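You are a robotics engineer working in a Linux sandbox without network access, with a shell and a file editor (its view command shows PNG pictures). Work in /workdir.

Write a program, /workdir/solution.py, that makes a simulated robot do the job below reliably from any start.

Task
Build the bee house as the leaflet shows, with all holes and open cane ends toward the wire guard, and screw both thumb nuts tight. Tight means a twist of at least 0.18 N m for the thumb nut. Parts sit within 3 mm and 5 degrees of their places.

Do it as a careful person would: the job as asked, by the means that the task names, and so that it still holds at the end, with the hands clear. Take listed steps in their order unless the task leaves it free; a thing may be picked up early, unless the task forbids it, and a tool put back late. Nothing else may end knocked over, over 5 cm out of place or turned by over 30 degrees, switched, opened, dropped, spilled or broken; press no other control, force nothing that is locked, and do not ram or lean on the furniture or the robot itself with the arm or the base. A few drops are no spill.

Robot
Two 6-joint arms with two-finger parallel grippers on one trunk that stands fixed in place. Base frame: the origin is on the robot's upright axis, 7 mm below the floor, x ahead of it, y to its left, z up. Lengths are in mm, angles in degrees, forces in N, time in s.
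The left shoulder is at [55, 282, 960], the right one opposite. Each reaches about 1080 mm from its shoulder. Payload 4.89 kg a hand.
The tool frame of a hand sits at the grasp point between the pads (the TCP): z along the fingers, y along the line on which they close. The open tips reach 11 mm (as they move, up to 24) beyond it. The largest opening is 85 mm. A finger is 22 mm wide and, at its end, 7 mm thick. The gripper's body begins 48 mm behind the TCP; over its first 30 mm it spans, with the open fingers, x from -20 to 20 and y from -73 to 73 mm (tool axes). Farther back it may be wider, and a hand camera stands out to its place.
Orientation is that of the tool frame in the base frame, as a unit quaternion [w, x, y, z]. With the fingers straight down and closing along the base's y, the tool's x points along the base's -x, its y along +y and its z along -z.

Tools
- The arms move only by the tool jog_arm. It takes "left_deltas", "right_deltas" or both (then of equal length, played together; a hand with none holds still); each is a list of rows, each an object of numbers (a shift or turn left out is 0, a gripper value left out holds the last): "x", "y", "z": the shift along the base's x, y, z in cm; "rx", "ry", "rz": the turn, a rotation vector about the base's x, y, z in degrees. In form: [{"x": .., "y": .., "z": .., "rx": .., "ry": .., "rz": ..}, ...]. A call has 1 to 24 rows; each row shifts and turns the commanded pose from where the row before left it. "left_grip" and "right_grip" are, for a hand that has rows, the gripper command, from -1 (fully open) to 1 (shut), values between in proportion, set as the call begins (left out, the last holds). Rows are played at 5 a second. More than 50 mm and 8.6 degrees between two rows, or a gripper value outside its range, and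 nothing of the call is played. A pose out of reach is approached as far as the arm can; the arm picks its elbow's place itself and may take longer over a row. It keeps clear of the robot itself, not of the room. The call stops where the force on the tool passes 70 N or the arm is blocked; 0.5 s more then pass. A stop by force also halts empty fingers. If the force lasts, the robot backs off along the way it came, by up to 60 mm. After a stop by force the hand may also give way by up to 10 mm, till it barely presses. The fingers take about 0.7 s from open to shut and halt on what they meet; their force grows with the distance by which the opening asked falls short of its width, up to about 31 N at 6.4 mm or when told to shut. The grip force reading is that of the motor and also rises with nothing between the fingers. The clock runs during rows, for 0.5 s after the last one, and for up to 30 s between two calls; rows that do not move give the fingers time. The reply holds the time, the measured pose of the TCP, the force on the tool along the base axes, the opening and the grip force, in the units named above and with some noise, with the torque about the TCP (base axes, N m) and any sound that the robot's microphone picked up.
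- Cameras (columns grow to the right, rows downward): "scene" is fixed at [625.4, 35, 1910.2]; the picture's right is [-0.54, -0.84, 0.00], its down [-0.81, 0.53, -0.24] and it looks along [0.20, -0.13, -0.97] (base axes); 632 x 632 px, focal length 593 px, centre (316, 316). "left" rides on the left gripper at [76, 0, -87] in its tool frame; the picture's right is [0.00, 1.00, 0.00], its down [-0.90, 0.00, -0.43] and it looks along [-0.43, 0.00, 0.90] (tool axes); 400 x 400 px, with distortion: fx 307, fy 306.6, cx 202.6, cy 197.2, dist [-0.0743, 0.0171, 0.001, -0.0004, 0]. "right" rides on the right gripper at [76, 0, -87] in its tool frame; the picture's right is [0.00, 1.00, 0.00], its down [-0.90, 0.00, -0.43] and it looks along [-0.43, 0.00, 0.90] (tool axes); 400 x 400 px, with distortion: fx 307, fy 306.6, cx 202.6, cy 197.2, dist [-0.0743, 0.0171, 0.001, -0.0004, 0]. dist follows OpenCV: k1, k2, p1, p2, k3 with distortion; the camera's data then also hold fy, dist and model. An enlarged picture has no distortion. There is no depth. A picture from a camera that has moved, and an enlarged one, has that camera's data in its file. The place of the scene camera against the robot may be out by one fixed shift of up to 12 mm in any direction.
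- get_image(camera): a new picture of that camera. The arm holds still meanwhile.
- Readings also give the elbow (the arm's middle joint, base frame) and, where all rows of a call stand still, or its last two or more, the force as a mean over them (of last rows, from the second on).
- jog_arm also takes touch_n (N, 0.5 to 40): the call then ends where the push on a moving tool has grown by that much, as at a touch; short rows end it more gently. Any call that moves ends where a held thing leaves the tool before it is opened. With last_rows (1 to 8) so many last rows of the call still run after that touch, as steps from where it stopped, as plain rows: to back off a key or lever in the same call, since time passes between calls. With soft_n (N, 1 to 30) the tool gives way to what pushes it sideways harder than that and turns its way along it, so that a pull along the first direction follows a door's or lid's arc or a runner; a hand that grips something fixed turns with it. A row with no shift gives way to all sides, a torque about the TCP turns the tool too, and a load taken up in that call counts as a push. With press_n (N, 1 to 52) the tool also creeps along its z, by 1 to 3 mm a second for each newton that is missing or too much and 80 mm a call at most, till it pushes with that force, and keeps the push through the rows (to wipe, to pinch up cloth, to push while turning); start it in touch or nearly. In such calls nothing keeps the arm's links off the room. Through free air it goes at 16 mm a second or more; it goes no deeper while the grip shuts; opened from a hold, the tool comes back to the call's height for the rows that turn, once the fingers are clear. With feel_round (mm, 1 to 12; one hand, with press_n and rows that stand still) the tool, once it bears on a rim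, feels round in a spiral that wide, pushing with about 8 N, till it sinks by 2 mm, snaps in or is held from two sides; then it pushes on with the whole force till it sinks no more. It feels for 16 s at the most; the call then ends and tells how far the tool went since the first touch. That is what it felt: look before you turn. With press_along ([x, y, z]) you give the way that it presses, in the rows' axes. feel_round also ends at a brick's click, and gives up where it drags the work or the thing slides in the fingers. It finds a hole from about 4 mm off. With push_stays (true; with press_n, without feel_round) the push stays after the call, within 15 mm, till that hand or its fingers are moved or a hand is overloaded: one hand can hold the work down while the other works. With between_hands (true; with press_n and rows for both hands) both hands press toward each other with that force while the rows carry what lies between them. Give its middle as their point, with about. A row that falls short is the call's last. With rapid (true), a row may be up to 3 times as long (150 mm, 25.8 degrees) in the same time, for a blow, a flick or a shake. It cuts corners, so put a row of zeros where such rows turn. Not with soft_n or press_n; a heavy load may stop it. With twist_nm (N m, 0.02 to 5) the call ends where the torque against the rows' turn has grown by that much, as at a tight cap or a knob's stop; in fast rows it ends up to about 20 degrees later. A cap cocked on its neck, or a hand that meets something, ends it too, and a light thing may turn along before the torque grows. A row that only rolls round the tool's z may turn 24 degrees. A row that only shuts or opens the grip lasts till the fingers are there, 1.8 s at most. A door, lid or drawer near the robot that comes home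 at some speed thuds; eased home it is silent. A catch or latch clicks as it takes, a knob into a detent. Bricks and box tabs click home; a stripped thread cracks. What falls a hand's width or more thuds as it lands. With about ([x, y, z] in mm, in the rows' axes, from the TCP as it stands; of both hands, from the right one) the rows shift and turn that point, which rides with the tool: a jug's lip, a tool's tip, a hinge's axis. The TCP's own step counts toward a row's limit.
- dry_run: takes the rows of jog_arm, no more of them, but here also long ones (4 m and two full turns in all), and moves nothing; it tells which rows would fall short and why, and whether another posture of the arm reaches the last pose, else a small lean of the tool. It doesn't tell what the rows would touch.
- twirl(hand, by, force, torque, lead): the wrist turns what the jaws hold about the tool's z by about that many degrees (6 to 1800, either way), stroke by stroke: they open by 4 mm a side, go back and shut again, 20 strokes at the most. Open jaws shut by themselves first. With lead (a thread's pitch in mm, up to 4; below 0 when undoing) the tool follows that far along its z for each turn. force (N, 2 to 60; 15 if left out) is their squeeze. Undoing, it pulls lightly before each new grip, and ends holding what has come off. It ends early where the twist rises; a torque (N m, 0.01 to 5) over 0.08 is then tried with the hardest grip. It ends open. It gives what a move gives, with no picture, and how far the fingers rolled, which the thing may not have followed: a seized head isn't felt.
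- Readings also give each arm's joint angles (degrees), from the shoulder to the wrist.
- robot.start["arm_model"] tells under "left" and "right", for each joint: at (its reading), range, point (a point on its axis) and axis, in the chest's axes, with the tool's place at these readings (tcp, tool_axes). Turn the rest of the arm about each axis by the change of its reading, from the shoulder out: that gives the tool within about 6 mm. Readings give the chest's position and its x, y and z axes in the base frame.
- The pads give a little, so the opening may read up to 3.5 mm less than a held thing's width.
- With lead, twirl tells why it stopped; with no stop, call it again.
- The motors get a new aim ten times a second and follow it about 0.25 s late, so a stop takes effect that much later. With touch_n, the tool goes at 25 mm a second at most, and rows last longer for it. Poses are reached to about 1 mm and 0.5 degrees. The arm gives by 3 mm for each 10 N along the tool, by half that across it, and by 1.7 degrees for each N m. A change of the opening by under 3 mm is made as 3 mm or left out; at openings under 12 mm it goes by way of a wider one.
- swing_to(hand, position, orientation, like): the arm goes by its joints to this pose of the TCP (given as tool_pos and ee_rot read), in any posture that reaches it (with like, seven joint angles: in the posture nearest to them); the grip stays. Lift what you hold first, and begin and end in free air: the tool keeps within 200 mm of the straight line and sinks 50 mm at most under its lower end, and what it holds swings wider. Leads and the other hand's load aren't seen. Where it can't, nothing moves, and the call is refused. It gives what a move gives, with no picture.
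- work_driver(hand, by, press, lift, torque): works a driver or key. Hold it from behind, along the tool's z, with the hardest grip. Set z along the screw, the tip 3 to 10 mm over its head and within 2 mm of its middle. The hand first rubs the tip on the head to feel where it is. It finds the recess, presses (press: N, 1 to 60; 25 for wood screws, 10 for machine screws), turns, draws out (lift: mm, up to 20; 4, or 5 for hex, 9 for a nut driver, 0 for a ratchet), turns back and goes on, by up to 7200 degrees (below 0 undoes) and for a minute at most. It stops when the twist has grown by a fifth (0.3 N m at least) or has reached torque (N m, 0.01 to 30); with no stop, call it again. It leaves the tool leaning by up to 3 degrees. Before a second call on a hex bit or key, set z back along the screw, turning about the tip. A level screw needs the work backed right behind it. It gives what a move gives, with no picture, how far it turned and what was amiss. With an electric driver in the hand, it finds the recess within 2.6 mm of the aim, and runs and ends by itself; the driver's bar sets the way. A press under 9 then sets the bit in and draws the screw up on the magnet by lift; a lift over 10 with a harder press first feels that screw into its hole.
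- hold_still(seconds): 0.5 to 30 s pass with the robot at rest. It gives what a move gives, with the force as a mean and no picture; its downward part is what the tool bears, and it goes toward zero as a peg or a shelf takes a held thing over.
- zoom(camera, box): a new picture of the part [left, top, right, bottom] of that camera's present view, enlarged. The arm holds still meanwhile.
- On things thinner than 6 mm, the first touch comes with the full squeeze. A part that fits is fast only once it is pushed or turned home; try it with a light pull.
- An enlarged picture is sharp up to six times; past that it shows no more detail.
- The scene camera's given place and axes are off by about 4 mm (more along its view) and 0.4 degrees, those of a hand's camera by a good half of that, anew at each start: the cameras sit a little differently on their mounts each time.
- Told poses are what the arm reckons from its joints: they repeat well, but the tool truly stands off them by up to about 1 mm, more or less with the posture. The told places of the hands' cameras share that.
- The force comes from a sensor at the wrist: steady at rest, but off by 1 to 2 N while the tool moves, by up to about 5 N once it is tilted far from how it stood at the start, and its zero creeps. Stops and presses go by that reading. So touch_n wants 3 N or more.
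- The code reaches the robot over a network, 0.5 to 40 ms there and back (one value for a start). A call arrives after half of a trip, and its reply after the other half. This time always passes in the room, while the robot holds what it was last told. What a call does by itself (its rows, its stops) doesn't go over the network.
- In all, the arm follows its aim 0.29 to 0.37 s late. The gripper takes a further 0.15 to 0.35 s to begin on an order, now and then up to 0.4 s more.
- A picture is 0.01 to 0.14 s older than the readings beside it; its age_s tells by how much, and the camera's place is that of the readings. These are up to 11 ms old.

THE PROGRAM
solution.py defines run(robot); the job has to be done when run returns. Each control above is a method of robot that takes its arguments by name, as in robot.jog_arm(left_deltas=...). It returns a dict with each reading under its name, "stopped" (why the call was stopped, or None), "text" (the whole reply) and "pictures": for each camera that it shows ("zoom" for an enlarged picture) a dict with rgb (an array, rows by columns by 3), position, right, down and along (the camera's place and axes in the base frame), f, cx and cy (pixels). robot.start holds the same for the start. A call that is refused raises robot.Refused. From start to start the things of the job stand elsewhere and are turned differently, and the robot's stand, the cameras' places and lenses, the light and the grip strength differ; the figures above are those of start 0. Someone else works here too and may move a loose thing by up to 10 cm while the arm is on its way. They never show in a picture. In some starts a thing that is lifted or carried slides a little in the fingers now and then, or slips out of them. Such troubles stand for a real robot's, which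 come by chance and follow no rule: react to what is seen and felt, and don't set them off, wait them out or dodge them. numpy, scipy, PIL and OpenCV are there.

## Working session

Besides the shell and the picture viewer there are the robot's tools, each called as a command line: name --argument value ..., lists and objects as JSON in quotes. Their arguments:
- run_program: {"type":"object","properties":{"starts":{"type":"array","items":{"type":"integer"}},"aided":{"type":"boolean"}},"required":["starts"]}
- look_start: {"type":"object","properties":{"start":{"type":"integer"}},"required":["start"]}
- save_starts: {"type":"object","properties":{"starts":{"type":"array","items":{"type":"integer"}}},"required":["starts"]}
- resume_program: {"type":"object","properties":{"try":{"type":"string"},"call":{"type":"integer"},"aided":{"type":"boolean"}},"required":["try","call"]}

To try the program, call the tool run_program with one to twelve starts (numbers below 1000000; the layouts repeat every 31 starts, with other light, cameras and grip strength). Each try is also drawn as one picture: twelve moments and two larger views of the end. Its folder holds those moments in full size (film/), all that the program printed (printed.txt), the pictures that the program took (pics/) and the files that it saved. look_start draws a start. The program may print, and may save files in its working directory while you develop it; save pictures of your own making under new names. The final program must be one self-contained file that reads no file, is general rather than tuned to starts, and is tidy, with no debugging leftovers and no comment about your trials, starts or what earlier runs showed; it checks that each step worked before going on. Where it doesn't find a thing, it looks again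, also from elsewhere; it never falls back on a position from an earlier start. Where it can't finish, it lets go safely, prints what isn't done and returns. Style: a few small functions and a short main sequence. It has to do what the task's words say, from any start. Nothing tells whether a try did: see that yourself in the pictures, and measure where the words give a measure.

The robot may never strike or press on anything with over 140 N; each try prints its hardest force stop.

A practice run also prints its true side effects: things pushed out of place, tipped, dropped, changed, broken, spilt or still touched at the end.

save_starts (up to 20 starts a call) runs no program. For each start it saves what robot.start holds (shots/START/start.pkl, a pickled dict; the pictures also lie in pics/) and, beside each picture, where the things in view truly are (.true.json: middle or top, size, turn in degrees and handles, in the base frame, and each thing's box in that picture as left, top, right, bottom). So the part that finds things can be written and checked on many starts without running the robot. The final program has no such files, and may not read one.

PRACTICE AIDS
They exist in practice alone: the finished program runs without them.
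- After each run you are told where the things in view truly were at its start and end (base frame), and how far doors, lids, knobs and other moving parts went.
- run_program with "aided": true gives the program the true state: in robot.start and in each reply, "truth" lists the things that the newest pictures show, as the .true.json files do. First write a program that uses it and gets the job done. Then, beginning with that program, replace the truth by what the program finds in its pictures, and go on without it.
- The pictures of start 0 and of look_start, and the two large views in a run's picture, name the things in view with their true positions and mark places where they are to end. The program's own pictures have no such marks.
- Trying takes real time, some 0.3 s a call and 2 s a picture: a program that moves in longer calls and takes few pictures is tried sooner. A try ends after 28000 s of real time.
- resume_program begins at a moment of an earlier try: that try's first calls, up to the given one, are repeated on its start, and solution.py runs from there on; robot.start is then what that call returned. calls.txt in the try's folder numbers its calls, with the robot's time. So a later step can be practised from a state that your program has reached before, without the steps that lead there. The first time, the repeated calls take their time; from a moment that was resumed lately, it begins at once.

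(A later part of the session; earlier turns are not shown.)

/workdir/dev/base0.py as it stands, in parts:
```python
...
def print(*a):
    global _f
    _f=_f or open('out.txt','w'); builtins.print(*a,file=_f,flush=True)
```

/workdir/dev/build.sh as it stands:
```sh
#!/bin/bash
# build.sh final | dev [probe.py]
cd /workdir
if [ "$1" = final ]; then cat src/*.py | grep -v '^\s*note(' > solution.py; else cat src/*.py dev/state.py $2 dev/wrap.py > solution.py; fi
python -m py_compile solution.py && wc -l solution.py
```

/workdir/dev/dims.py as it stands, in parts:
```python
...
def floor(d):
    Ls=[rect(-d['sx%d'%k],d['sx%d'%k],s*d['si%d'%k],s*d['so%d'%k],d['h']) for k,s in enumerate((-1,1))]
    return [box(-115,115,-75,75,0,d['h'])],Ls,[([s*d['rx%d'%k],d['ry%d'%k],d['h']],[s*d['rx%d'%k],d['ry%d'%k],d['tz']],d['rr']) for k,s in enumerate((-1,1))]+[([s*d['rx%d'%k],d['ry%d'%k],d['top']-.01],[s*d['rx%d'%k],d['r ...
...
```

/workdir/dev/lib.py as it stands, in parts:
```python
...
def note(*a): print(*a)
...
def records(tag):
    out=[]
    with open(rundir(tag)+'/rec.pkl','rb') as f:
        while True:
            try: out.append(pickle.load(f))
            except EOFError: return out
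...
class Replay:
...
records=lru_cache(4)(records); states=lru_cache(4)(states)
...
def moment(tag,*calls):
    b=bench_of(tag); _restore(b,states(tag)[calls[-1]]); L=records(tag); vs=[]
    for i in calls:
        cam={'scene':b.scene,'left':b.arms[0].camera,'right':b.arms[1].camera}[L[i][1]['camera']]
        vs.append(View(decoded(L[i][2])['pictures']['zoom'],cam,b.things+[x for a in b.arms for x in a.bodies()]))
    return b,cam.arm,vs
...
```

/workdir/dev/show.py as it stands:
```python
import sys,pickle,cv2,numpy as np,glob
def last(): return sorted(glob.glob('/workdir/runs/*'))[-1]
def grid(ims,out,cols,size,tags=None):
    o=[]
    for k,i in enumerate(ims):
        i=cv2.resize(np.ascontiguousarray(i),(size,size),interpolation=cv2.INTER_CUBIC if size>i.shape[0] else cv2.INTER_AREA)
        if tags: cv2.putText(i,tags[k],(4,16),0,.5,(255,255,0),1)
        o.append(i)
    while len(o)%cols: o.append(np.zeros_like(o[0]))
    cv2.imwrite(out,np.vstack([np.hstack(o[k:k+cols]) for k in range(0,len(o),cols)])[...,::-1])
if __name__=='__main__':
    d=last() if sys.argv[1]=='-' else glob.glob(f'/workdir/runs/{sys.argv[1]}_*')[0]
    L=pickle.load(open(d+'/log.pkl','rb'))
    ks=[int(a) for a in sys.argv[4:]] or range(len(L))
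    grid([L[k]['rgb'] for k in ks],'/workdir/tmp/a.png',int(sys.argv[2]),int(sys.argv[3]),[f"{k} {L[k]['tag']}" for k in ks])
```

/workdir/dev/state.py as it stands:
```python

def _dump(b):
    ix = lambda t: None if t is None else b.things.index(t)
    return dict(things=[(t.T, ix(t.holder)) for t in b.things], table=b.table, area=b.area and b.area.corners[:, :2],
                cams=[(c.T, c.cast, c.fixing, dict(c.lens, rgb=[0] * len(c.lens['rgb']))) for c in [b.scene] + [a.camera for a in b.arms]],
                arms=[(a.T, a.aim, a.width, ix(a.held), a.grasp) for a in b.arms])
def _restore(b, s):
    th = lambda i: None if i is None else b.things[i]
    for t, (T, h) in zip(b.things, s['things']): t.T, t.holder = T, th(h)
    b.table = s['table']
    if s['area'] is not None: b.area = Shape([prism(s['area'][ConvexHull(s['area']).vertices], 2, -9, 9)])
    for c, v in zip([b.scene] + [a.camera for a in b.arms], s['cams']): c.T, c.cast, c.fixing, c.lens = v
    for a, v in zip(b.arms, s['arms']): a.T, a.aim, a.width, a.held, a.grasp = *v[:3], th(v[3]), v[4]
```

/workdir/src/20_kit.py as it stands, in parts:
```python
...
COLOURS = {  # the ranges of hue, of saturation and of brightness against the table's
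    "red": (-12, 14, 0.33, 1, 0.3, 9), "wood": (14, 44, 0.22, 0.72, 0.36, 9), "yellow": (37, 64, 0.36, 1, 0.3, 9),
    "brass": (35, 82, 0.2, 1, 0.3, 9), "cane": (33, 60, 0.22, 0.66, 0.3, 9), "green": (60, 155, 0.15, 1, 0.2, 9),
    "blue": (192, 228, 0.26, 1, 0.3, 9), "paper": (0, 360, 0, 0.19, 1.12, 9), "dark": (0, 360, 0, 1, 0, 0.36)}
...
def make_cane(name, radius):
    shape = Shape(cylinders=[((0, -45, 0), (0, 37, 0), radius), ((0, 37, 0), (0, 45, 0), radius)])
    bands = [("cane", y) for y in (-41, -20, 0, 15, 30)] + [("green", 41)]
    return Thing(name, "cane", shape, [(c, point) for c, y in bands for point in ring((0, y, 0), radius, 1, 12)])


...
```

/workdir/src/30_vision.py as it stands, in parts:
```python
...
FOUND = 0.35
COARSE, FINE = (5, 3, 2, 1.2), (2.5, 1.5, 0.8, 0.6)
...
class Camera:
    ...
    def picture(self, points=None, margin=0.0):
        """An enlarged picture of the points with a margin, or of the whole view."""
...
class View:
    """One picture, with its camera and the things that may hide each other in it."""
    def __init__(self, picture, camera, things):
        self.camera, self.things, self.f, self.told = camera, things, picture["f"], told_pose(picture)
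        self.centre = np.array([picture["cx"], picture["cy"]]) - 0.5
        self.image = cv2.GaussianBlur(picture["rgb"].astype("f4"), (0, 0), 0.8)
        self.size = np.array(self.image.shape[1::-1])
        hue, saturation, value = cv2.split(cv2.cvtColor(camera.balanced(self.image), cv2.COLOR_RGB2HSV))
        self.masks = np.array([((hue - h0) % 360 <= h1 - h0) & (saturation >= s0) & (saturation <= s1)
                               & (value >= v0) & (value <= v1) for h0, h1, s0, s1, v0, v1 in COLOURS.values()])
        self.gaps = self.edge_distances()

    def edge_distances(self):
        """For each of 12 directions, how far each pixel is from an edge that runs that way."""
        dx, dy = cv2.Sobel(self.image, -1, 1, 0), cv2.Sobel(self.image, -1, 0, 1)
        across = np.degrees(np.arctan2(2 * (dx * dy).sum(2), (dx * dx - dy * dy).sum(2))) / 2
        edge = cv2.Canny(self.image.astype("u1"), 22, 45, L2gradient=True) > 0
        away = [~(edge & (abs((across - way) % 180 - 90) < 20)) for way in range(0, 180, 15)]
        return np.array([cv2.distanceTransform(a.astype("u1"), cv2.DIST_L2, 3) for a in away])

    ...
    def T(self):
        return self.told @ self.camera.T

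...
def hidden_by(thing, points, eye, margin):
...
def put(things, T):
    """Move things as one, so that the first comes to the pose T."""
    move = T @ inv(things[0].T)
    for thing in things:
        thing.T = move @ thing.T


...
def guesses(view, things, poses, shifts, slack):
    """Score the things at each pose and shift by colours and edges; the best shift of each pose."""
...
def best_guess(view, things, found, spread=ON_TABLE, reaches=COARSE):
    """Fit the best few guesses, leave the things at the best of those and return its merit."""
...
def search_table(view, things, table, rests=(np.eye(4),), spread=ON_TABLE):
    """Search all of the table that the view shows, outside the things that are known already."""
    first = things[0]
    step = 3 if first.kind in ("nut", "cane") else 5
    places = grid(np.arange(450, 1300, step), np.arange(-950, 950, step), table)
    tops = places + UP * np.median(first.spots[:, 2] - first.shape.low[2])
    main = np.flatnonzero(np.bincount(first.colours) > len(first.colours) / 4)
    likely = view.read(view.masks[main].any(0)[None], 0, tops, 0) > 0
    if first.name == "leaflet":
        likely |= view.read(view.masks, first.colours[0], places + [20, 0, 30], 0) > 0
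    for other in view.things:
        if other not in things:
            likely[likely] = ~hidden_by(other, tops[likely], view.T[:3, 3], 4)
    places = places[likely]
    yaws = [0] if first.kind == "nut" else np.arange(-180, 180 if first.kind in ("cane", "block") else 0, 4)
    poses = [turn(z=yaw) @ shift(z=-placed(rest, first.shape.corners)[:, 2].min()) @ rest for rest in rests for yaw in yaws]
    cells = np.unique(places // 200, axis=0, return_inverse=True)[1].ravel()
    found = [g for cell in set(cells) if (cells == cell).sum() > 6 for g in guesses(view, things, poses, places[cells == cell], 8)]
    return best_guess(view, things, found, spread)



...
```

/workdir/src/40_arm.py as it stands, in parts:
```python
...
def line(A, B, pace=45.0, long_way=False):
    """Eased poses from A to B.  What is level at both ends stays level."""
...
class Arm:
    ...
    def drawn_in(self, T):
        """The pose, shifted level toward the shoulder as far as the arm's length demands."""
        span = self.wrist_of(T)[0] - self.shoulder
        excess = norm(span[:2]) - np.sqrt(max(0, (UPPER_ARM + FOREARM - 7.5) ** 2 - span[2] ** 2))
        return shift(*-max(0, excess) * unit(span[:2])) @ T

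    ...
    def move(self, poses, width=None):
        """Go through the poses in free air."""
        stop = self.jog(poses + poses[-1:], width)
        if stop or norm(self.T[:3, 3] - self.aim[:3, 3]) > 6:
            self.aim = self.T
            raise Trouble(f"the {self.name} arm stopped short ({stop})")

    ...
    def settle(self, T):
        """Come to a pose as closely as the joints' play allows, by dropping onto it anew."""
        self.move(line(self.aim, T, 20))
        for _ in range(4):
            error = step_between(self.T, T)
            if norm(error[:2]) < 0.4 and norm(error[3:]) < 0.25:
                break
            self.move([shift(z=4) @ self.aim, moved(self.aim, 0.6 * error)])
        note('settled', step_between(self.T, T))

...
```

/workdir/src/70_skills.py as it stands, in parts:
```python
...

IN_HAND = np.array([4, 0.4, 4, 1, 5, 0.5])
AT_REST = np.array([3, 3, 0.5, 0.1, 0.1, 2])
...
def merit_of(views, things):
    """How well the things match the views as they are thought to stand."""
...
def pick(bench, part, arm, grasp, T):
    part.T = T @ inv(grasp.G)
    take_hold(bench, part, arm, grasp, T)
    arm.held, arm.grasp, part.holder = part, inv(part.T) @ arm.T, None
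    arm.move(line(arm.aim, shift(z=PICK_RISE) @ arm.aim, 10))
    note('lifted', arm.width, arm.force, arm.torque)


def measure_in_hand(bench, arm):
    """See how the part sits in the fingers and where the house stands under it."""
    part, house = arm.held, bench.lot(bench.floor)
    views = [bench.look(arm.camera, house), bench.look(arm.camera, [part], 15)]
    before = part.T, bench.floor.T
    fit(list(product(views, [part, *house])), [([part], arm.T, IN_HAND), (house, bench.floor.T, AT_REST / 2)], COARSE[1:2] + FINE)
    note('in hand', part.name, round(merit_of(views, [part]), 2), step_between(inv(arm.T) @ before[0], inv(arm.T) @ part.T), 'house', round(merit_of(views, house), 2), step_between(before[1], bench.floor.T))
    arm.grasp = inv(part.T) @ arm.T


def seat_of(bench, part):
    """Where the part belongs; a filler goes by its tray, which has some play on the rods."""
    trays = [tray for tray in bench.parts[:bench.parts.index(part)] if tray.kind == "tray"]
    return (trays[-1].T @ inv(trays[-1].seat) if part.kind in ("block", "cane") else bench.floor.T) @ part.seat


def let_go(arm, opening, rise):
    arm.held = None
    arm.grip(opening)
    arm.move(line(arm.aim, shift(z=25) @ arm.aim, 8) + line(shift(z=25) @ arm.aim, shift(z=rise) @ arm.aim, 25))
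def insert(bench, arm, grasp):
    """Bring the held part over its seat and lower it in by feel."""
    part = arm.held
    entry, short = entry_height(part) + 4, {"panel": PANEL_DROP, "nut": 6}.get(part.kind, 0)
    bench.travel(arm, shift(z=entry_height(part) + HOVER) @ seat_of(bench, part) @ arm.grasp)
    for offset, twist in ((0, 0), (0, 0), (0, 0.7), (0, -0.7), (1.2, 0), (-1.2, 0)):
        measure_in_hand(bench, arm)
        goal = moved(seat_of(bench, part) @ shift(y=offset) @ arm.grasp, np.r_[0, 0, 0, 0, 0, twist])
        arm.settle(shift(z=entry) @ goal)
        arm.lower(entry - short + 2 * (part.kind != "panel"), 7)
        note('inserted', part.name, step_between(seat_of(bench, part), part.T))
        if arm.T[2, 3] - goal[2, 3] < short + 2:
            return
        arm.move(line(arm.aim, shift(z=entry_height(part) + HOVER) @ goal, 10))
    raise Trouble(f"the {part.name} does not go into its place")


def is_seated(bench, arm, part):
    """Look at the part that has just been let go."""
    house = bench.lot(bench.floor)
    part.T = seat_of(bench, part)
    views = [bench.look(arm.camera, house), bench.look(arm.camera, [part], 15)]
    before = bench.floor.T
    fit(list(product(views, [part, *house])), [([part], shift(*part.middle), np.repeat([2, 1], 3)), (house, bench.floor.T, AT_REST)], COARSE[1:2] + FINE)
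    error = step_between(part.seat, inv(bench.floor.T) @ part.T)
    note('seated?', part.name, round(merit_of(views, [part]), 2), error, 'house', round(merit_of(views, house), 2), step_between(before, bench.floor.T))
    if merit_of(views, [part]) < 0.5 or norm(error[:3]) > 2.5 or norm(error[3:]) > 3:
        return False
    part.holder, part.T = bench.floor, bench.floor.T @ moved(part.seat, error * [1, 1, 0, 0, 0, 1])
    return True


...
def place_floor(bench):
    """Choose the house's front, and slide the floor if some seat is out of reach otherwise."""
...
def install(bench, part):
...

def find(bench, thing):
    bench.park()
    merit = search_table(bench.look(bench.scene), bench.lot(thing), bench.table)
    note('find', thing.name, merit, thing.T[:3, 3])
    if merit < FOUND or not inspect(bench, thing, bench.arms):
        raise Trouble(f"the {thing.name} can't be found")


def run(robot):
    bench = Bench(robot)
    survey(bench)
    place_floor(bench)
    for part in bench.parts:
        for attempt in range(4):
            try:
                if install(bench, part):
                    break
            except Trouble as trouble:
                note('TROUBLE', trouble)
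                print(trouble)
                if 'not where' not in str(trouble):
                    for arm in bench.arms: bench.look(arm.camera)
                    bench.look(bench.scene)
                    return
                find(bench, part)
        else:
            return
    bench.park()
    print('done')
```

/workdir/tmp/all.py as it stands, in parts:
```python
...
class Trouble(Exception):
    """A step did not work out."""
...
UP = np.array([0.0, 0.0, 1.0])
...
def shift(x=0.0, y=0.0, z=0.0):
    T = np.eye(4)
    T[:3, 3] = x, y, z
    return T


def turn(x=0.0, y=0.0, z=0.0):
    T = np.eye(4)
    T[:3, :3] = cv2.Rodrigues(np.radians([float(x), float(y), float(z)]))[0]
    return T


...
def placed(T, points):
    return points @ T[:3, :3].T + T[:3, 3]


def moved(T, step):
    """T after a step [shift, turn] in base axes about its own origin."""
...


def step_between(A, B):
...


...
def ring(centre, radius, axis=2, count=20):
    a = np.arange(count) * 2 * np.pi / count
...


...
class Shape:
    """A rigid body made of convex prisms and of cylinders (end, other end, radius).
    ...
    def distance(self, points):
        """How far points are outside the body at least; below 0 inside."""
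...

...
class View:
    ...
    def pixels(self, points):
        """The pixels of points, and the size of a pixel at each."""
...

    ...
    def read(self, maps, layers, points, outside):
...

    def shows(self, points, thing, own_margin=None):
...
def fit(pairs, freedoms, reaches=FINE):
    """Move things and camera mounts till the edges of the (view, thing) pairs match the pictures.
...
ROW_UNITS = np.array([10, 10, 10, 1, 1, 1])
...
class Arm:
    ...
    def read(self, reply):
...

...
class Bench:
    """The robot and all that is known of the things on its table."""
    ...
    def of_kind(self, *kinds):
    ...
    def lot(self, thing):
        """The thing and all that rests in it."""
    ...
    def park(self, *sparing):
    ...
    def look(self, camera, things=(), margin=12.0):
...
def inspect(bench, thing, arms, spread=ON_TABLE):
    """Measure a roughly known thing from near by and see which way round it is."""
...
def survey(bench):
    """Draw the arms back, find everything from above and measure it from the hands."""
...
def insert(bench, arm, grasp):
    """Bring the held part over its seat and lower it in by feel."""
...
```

View /workdir/tmp/a.png

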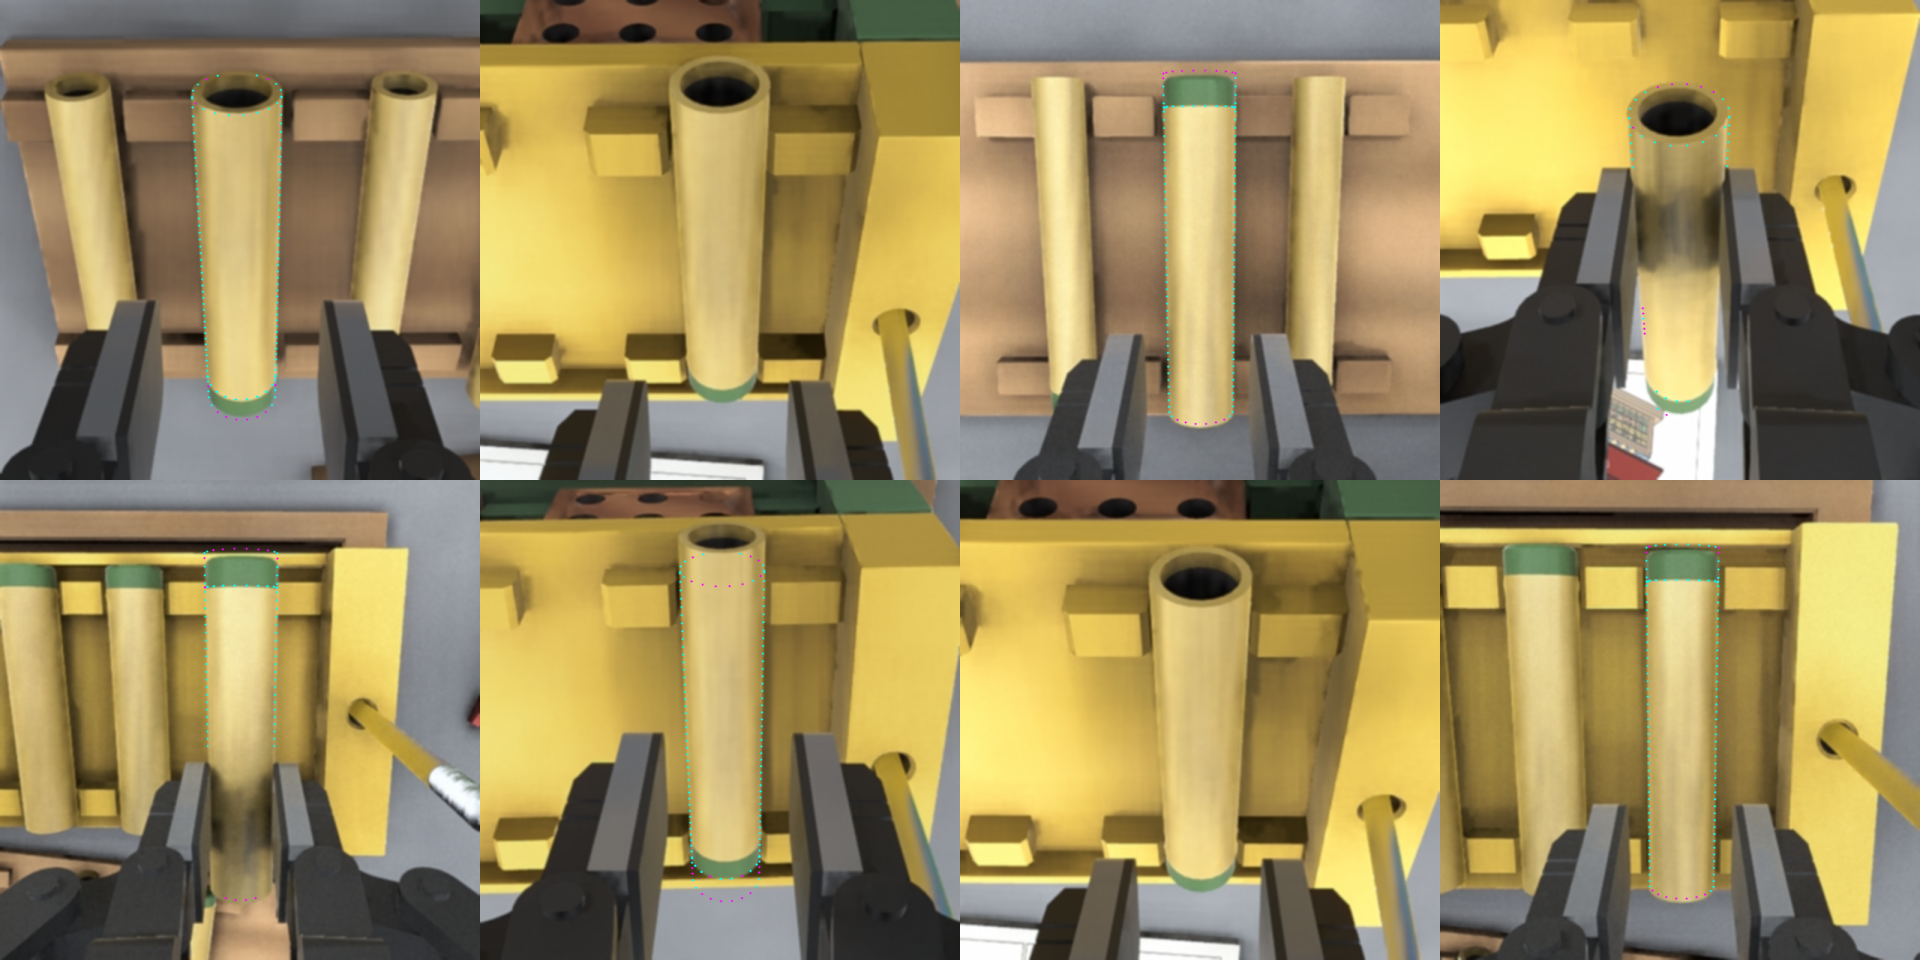

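```bash
cd /workdir && export OMP_NUM_THREADS=1 OPENBLAS_NUM_THREADS=1 && cat > tmp/c.py <<'E'
import sys; sys.path.insert(0,'dev')
from lib import *
def prof(v,p,y,r,dy,dr,rng):
    out=[]
    a=np.radians(np.arange(50,131,10))
    f=lambda t: cv2.remap(v.image,v.pixels(placed(p.T,np.c_[(r+dr*t)*np.cos(a),0*a+y+dy*t,(r+dr*t)*np.sin(a)]))[0][None].astype('f4'),None,cv2.INTER_CUBIC)[0].mean(0)
    ts=np.arange(-rng,rng,.1); g=[norm(f(t+.2)-f(t-.2)) for t in ts]; return ts[np.argmax(g)]
for c in (175,227,247,272):
    b,arm,vs=moment('014:7',c); v=vs[0]
    for p in b.of_kind('cane'):
        if not v.shows(placed(p.T,np.array([[0,-45,9],[0,45,9.]])),p).all(): continue
        fit([(v,p)],[([p],p.T,np.array([3,.01,.01,.001,.001,2]))]); r=p.shape.high[2]
        pr=lambda y,rr: [tuple(cv2.remap(v.image,v.pixels(placed(p.T,np.array([[0,y,rr]])))[0][None].astype('f4'),None,cv2.INTER_CUBIC)[0,0].round().astype(int))]
        band=37+prof(v,p,37,r,1,0,2); end=44+prof(v,p,44,r,1,0,2.5)
        print(c,p.name,'band %.1f end %.1f'%(band,end),'open %.1f'%(-46+prof(v,p,-46,r,1,0,2)),'bore %.1f'%(r-2+prof(v,p,end-90,r-2,0,1,1.5)))
E
python tmp/c.py
python - <<'E'
import sys; sys.path.insert(0,'/workdir/dev')
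from lib import *
L=records('014:7'); b=Bench(Replay('014:7')); aims={a.name:a.T for a in b.arms}
for i,(n,k,r) in enumerate(L):
    if n!='jog_arm': continue
    a=b.arms[0] if 'left_deltas' in k else b.arms[1]; rows=k[a.name+'_deltas']; a.read(r)
    for w in rows: aims[a.name]=moved(aims[a.name],np.array(list(w.values()))*ROW_UNITS)
    if 175<i<210 or 298<i<306: print(i,len(rows),step_between(a.T,aims[a.name]),bool(r['stopped']))
    if r['stopped']: aims[a.name]=a.T
E
```

```text
175 thick cane band 37.5 end 43.2 open -45.8 bore 8.4
227 thick cane band 37.0 end 42.7 open -47.2 bore 8.4
247 thick cane band 37.0 end 43.0 open -47.2 bore 8.4
272 thick cane band 36.8 end 43.6 open -46.3 bore 8.4
176 7 [-0.2  -0.3  -0.1   0.03 -0.28  0.34] False
177 3 [-0.3  -0.5   0.1   0.11 -0.32 -0.03] False
178 3 [-0.1   0.1  -0.    0.09  0.27 -0.05] False
179 3 [-0.2  -0.4  -0.1   0.17 -0.2  -0.24] False
180 3 [-0.4  -0.2  -0.5  -0.06 -0.16  0.05] False
181 7 [-0.7   0.   -0.   -0.06 -0.16  0.05] False
182 1 [-0.8   0.    0.1  -0.06 -0.16  0.05] False
183 10 [-0.3  -0.2  -0.   -0.06 -0.16  0.05] False
184 24 [-0.3  -0.1  -0.3  -0.2   0.01  0.11] False
185 1 [-0.3  -0.1  -0.3  -0.2   0.01  0.11] False
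188 6 [-0.7  -0.5  -0.    0.15  0.07 -0.05] False
189 3 [-0.2   0.1   0.3   0.24  0.11 -0.08] False
190 3 [-1.   -0.4  -0.1  -0.09 -0.14 -0.03] False
191 3 [-0.5   0.2   0.1   0.16  0.13 -0.09] False
192 3 [-0.1  -0.5  -0.3   0.24  0.24 -0.12] False
193 9 [-0.8  -0.4  -4.2   0.01  0.21 -0.14] True
194 9 [ 0.5   0.2   0.3  -0.11 -0.54  0.04] False
197 6 [-0.   -0.1  -0.1   0.03  0.02  0.15] False
198 9 [ 0.4   0.6  -1.5  -0.    0.25  0.15] False
199 1 [ 0.3  -0.1  -1.3  -0.04 -0.33  0.13] False
200 14 [ 1.1   0.1   0.6   0.09 -0.43  0.14] False
203 21 [ 0.6   0.   -0.1   0.27 -0.22  0.12] False
205 7 [ 0.4   0.3   0.1   0.27 -0.22  0.09] False
206 3 [0.4  0.5  0.2  0.02 0.05 0.17] False
207 3 [ 0.6   0.6   0.3  -0.07  0.16  0.25] False
208 3 [ 0.7   0.7  -0.    0.26 -0.14  0.3 ] False
209 3 [ 0.6   0.4  -0.4   0.04  0.03 -0.2 ] False
300 7 [ 0.6  -0.3  -0.2  -0.11 -0.28  0.17] False
301 3 [ 0.1   0.2   0.3  -0.18 -0.45  0.27] False
302 3 [ 0.1   0.3  -0.    0.07 -0.35 -0.15] False
303 3 [ 0.1   0.6   0.4  -0.06  0.07  0.19] False
304 3 [ 1.1   0.4  -0.   -0.04 -0.37  0.3 ] False
305 7 [ 0.9   0.2  -0.2  -0.04 -0.37  0.3 ] False
```

```bash
cd /workdir && python - <<'E'
def sub(f,a,b):
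    s=open(f).read(); assert a in s,(f,a); open(f,'w').write(s.replace(a,b))
sub('src/20_kit.py','''    shape = Shape(cylinders=[((0, -45, 0), (0, 37, 0), radius), ((0, 37, 0), (0, 45, 0), radius)])
    bands = [("cane", y) for y in (-41, -20, 0, 15, 30)] + [("green", 41)]''','''    bore = ring((0, -45, 0), radius - 2, 1)[np.r_[1:10, 8:1:-1]]
    shape = Shape(cylinders=[((0, -45, 0), (0, 39, 0), radius), ((0, 39, 0), (0, 45, 0), radius)], marks=[bore])
    bands = [("cane", y) for y in (-41, -20, 0, 18, 35)] + [("green", 42)]''')
sub('src/30_vision.py','''        self.gaps = self.edge_distances()
''','''        self.masks[list(COLOURS).index("brass")] |= self.masks[list(COLOURS).index("paper")]  # brass may glare
        self.gaps = self.edge_distances()
''')
sub('src/30_vision.py','''            likely[likely] = ~hidden_by(other, tops[likely], view.T[:3, 3], 4)
''','''            likely[likely] = ~hidden_by(other, tops[likely], view.T[:3, 3], 4)
            likely[likely] = other.shape.distance(placed(inv(other.T), places[likely])) > 5
''')
sub('src/40_arm.py','''        self.move(line(self.aim, T, 20))
        for _ in range(4):
            error = step_between(self.T, T)
            if norm(error[:2]) < 0.4 and norm(error[3:]) < 0.25:
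                break
            self.move([shift(z=4) @ self.aim, moved(self.aim, 0.6 * error)])
        note('settled', step_between(self.T, T))''','''        self.move(line(self.aim, T, 20))
        points = placed(inv(self.grasp), self.held.shape.corners * [0.8, 0.8, 0]) if self.held else np.zeros((1, 3))
        for k in range(6):
            if norm((placed(self.T, points) - placed(T, points))[:, :2], axis=1).max() < 0.6 + 0.05 * k:
                break
            self.move([shift(z=4) @ self.aim, moved(self.aim, 0.5 * step_between(self.T, T))])
        note('settled', k, step_between(self.T, T))''')
s=open('src/70_skills.py').read()
a=s.index('def measure_in_hand'); b=s.index('def seat_of')
s=s[:a]+'''def measure_in_hand(bench, arm):
    """See how the part sits in the fingers and where the house stands under it."""
    part, house = arm.held, bench.lot(bench.floor)
    views = [bench.look(arm.camera, house), bench.look(arm.camera, [part], 15)]
    before = part.T, bench.floor.T
    for swings in ([0], range(-30, 31, 3)):
        poses = [arm.T @ turn(y=swing) @ inv(arm.grasp) for swing in swings]
        found = guesses(views[1], [part], poses, np.arange(-30, 12, 0.5)[:, None] * UP, 1.5)
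        merit = best_guess(views[1], [part], found, IN_HAND * (1 + (len(swings) > 1) * 4), CLOSE)
        if merit > 0.5:
            break
    fit(list(product(views, house)), [(house, bench.floor.T, AT_REST / 2)], COARSE[1:2] + FINE)
    note('in hand', part.name, len(swings), round(merit, 2), round(merit_of(views, [part]), 2), step_between(before[0], part.T), 'house', round(merit_of(views, house), 2), step_between(before[1], bench.floor.T))
    if merit < FOUND:
        part.T = before[0]
    arm.grasp = inv(part.T) @ arm.T


'''+s[b:]
s=s.replace("IN_HAND = np.array([4, 0.4, 4, 1, 5, 0.5])","IN_HAND = np.array([0.15, 0.15, 2, 0.5, 0.5, 0.3])\nCLOSE = (1.2, 0.8, 0.6)")
s=s.replace('''    fit(list(product(views, [part, *house])), [([part], shift(*part.middle), np.repeat([2, 1], 3)), (house, bench.floor.T, AT_REST)], COARSE[1:2] + FINE)
''','''    fit(list(product(views, house)), [(house + [part], bench.floor.T, AT_REST)], COARSE[1:2] + FINE)
    filler = part.kind in ("block", "cane")
    shifts = np.arange(-9, 10, 0.5)[:, None] * part.T[:3, 1] if filler else np.arange(-2, 15, 0.5)[:, None] * UP
    merit = best_guess(views[1], [part], guesses(views[1], [part], [part.T], shifts, 1.5), AT_REST / 6 if filler else np.repeat([2, 1], 3), CLOSE)
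''').replace("note('seated?', part.name, ","note('seated?', part.name, round(merit, 2), ")
s=s.replace('''    arm.held, arm.grasp, part.holder = part, inv(part.T) @ arm.T, None
''','''    error = step_between(np.eye(4), inv(part.T @ grasp.G) @ arm.T) * [1, 0, 1, 0, 1, 0]  # the jaws have centred the part
    arm.held, arm.grasp, part.holder = part, grasp.G @ moved(np.eye(4), error), None
''')
s=s.replace("seat_of(bench, part) @ shift(y=offset) @ arm.grasp","seat_of(bench, part) @ shift(y=offset) @ arm.grasp").replace("(1.2, 0), (-1.2, 0)","(-1.2, 0), (1.2, 0)")
a=s.index('def find(')
s=s[:a]+'''def find(bench, thing):
    was = thing.middle
    put(bench.lot(thing), np.eye(4))
    for arm in bench.arms:
        arm.move([arm.drawn_in(T) for T in line(arm.aim, shift(z=60 * (arm.T[0, 3] > 450)) @ arm.aim, 20)], 85)
    bench.park()
    merit = search_table(bench.look(bench.scene), bench.lot(thing), bench.table)
    View(bench.scene.picture(was[None], 170), bench.scene, [])
    note('FIND', thing.name, merit, was, thing.middle)
    if merit < FOUND or not inspect(bench, thing, bench.arms):
        raise Trouble(f"the {thing.name} can't be found")


def run(robot):
    bench = Bench(robot)
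    survey(bench)
    place_floor(bench)
    for part in bench.parts:
        for attempt in range(4):
            try:
                if install(bench, part):
                    break
            except Trouble as trouble:
                note('TROUBLE', part.name, trouble, part.middle)
                try:
                    if 'left the tool' not in str(trouble) and 'not where' not in str(trouble):
                        raise
                    for arm in bench.arms:
                        if arm.held: bench.look(arm.camera)
                        arm.held = None
                    find(bench, part)
                except Trouble as trouble:
                    note('GIVE UP', trouble)
                    print(trouble)
                    for arm in bench.arms: bench.look(arm.camera)
                    bench.look(bench.scene)
                    if part.kind in ('tray', 'roof') or any(arm.held for arm in bench.arms):
                        return
                    part.T = np.eye(4)
                    break
        else:
            print('not seated', part.name)
            return
    bench.park()
    print('done')
'''
open('src/70_skills.py','w').write(s)
E
dev/build.sh dev
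```

```text
1382 solution.py
```

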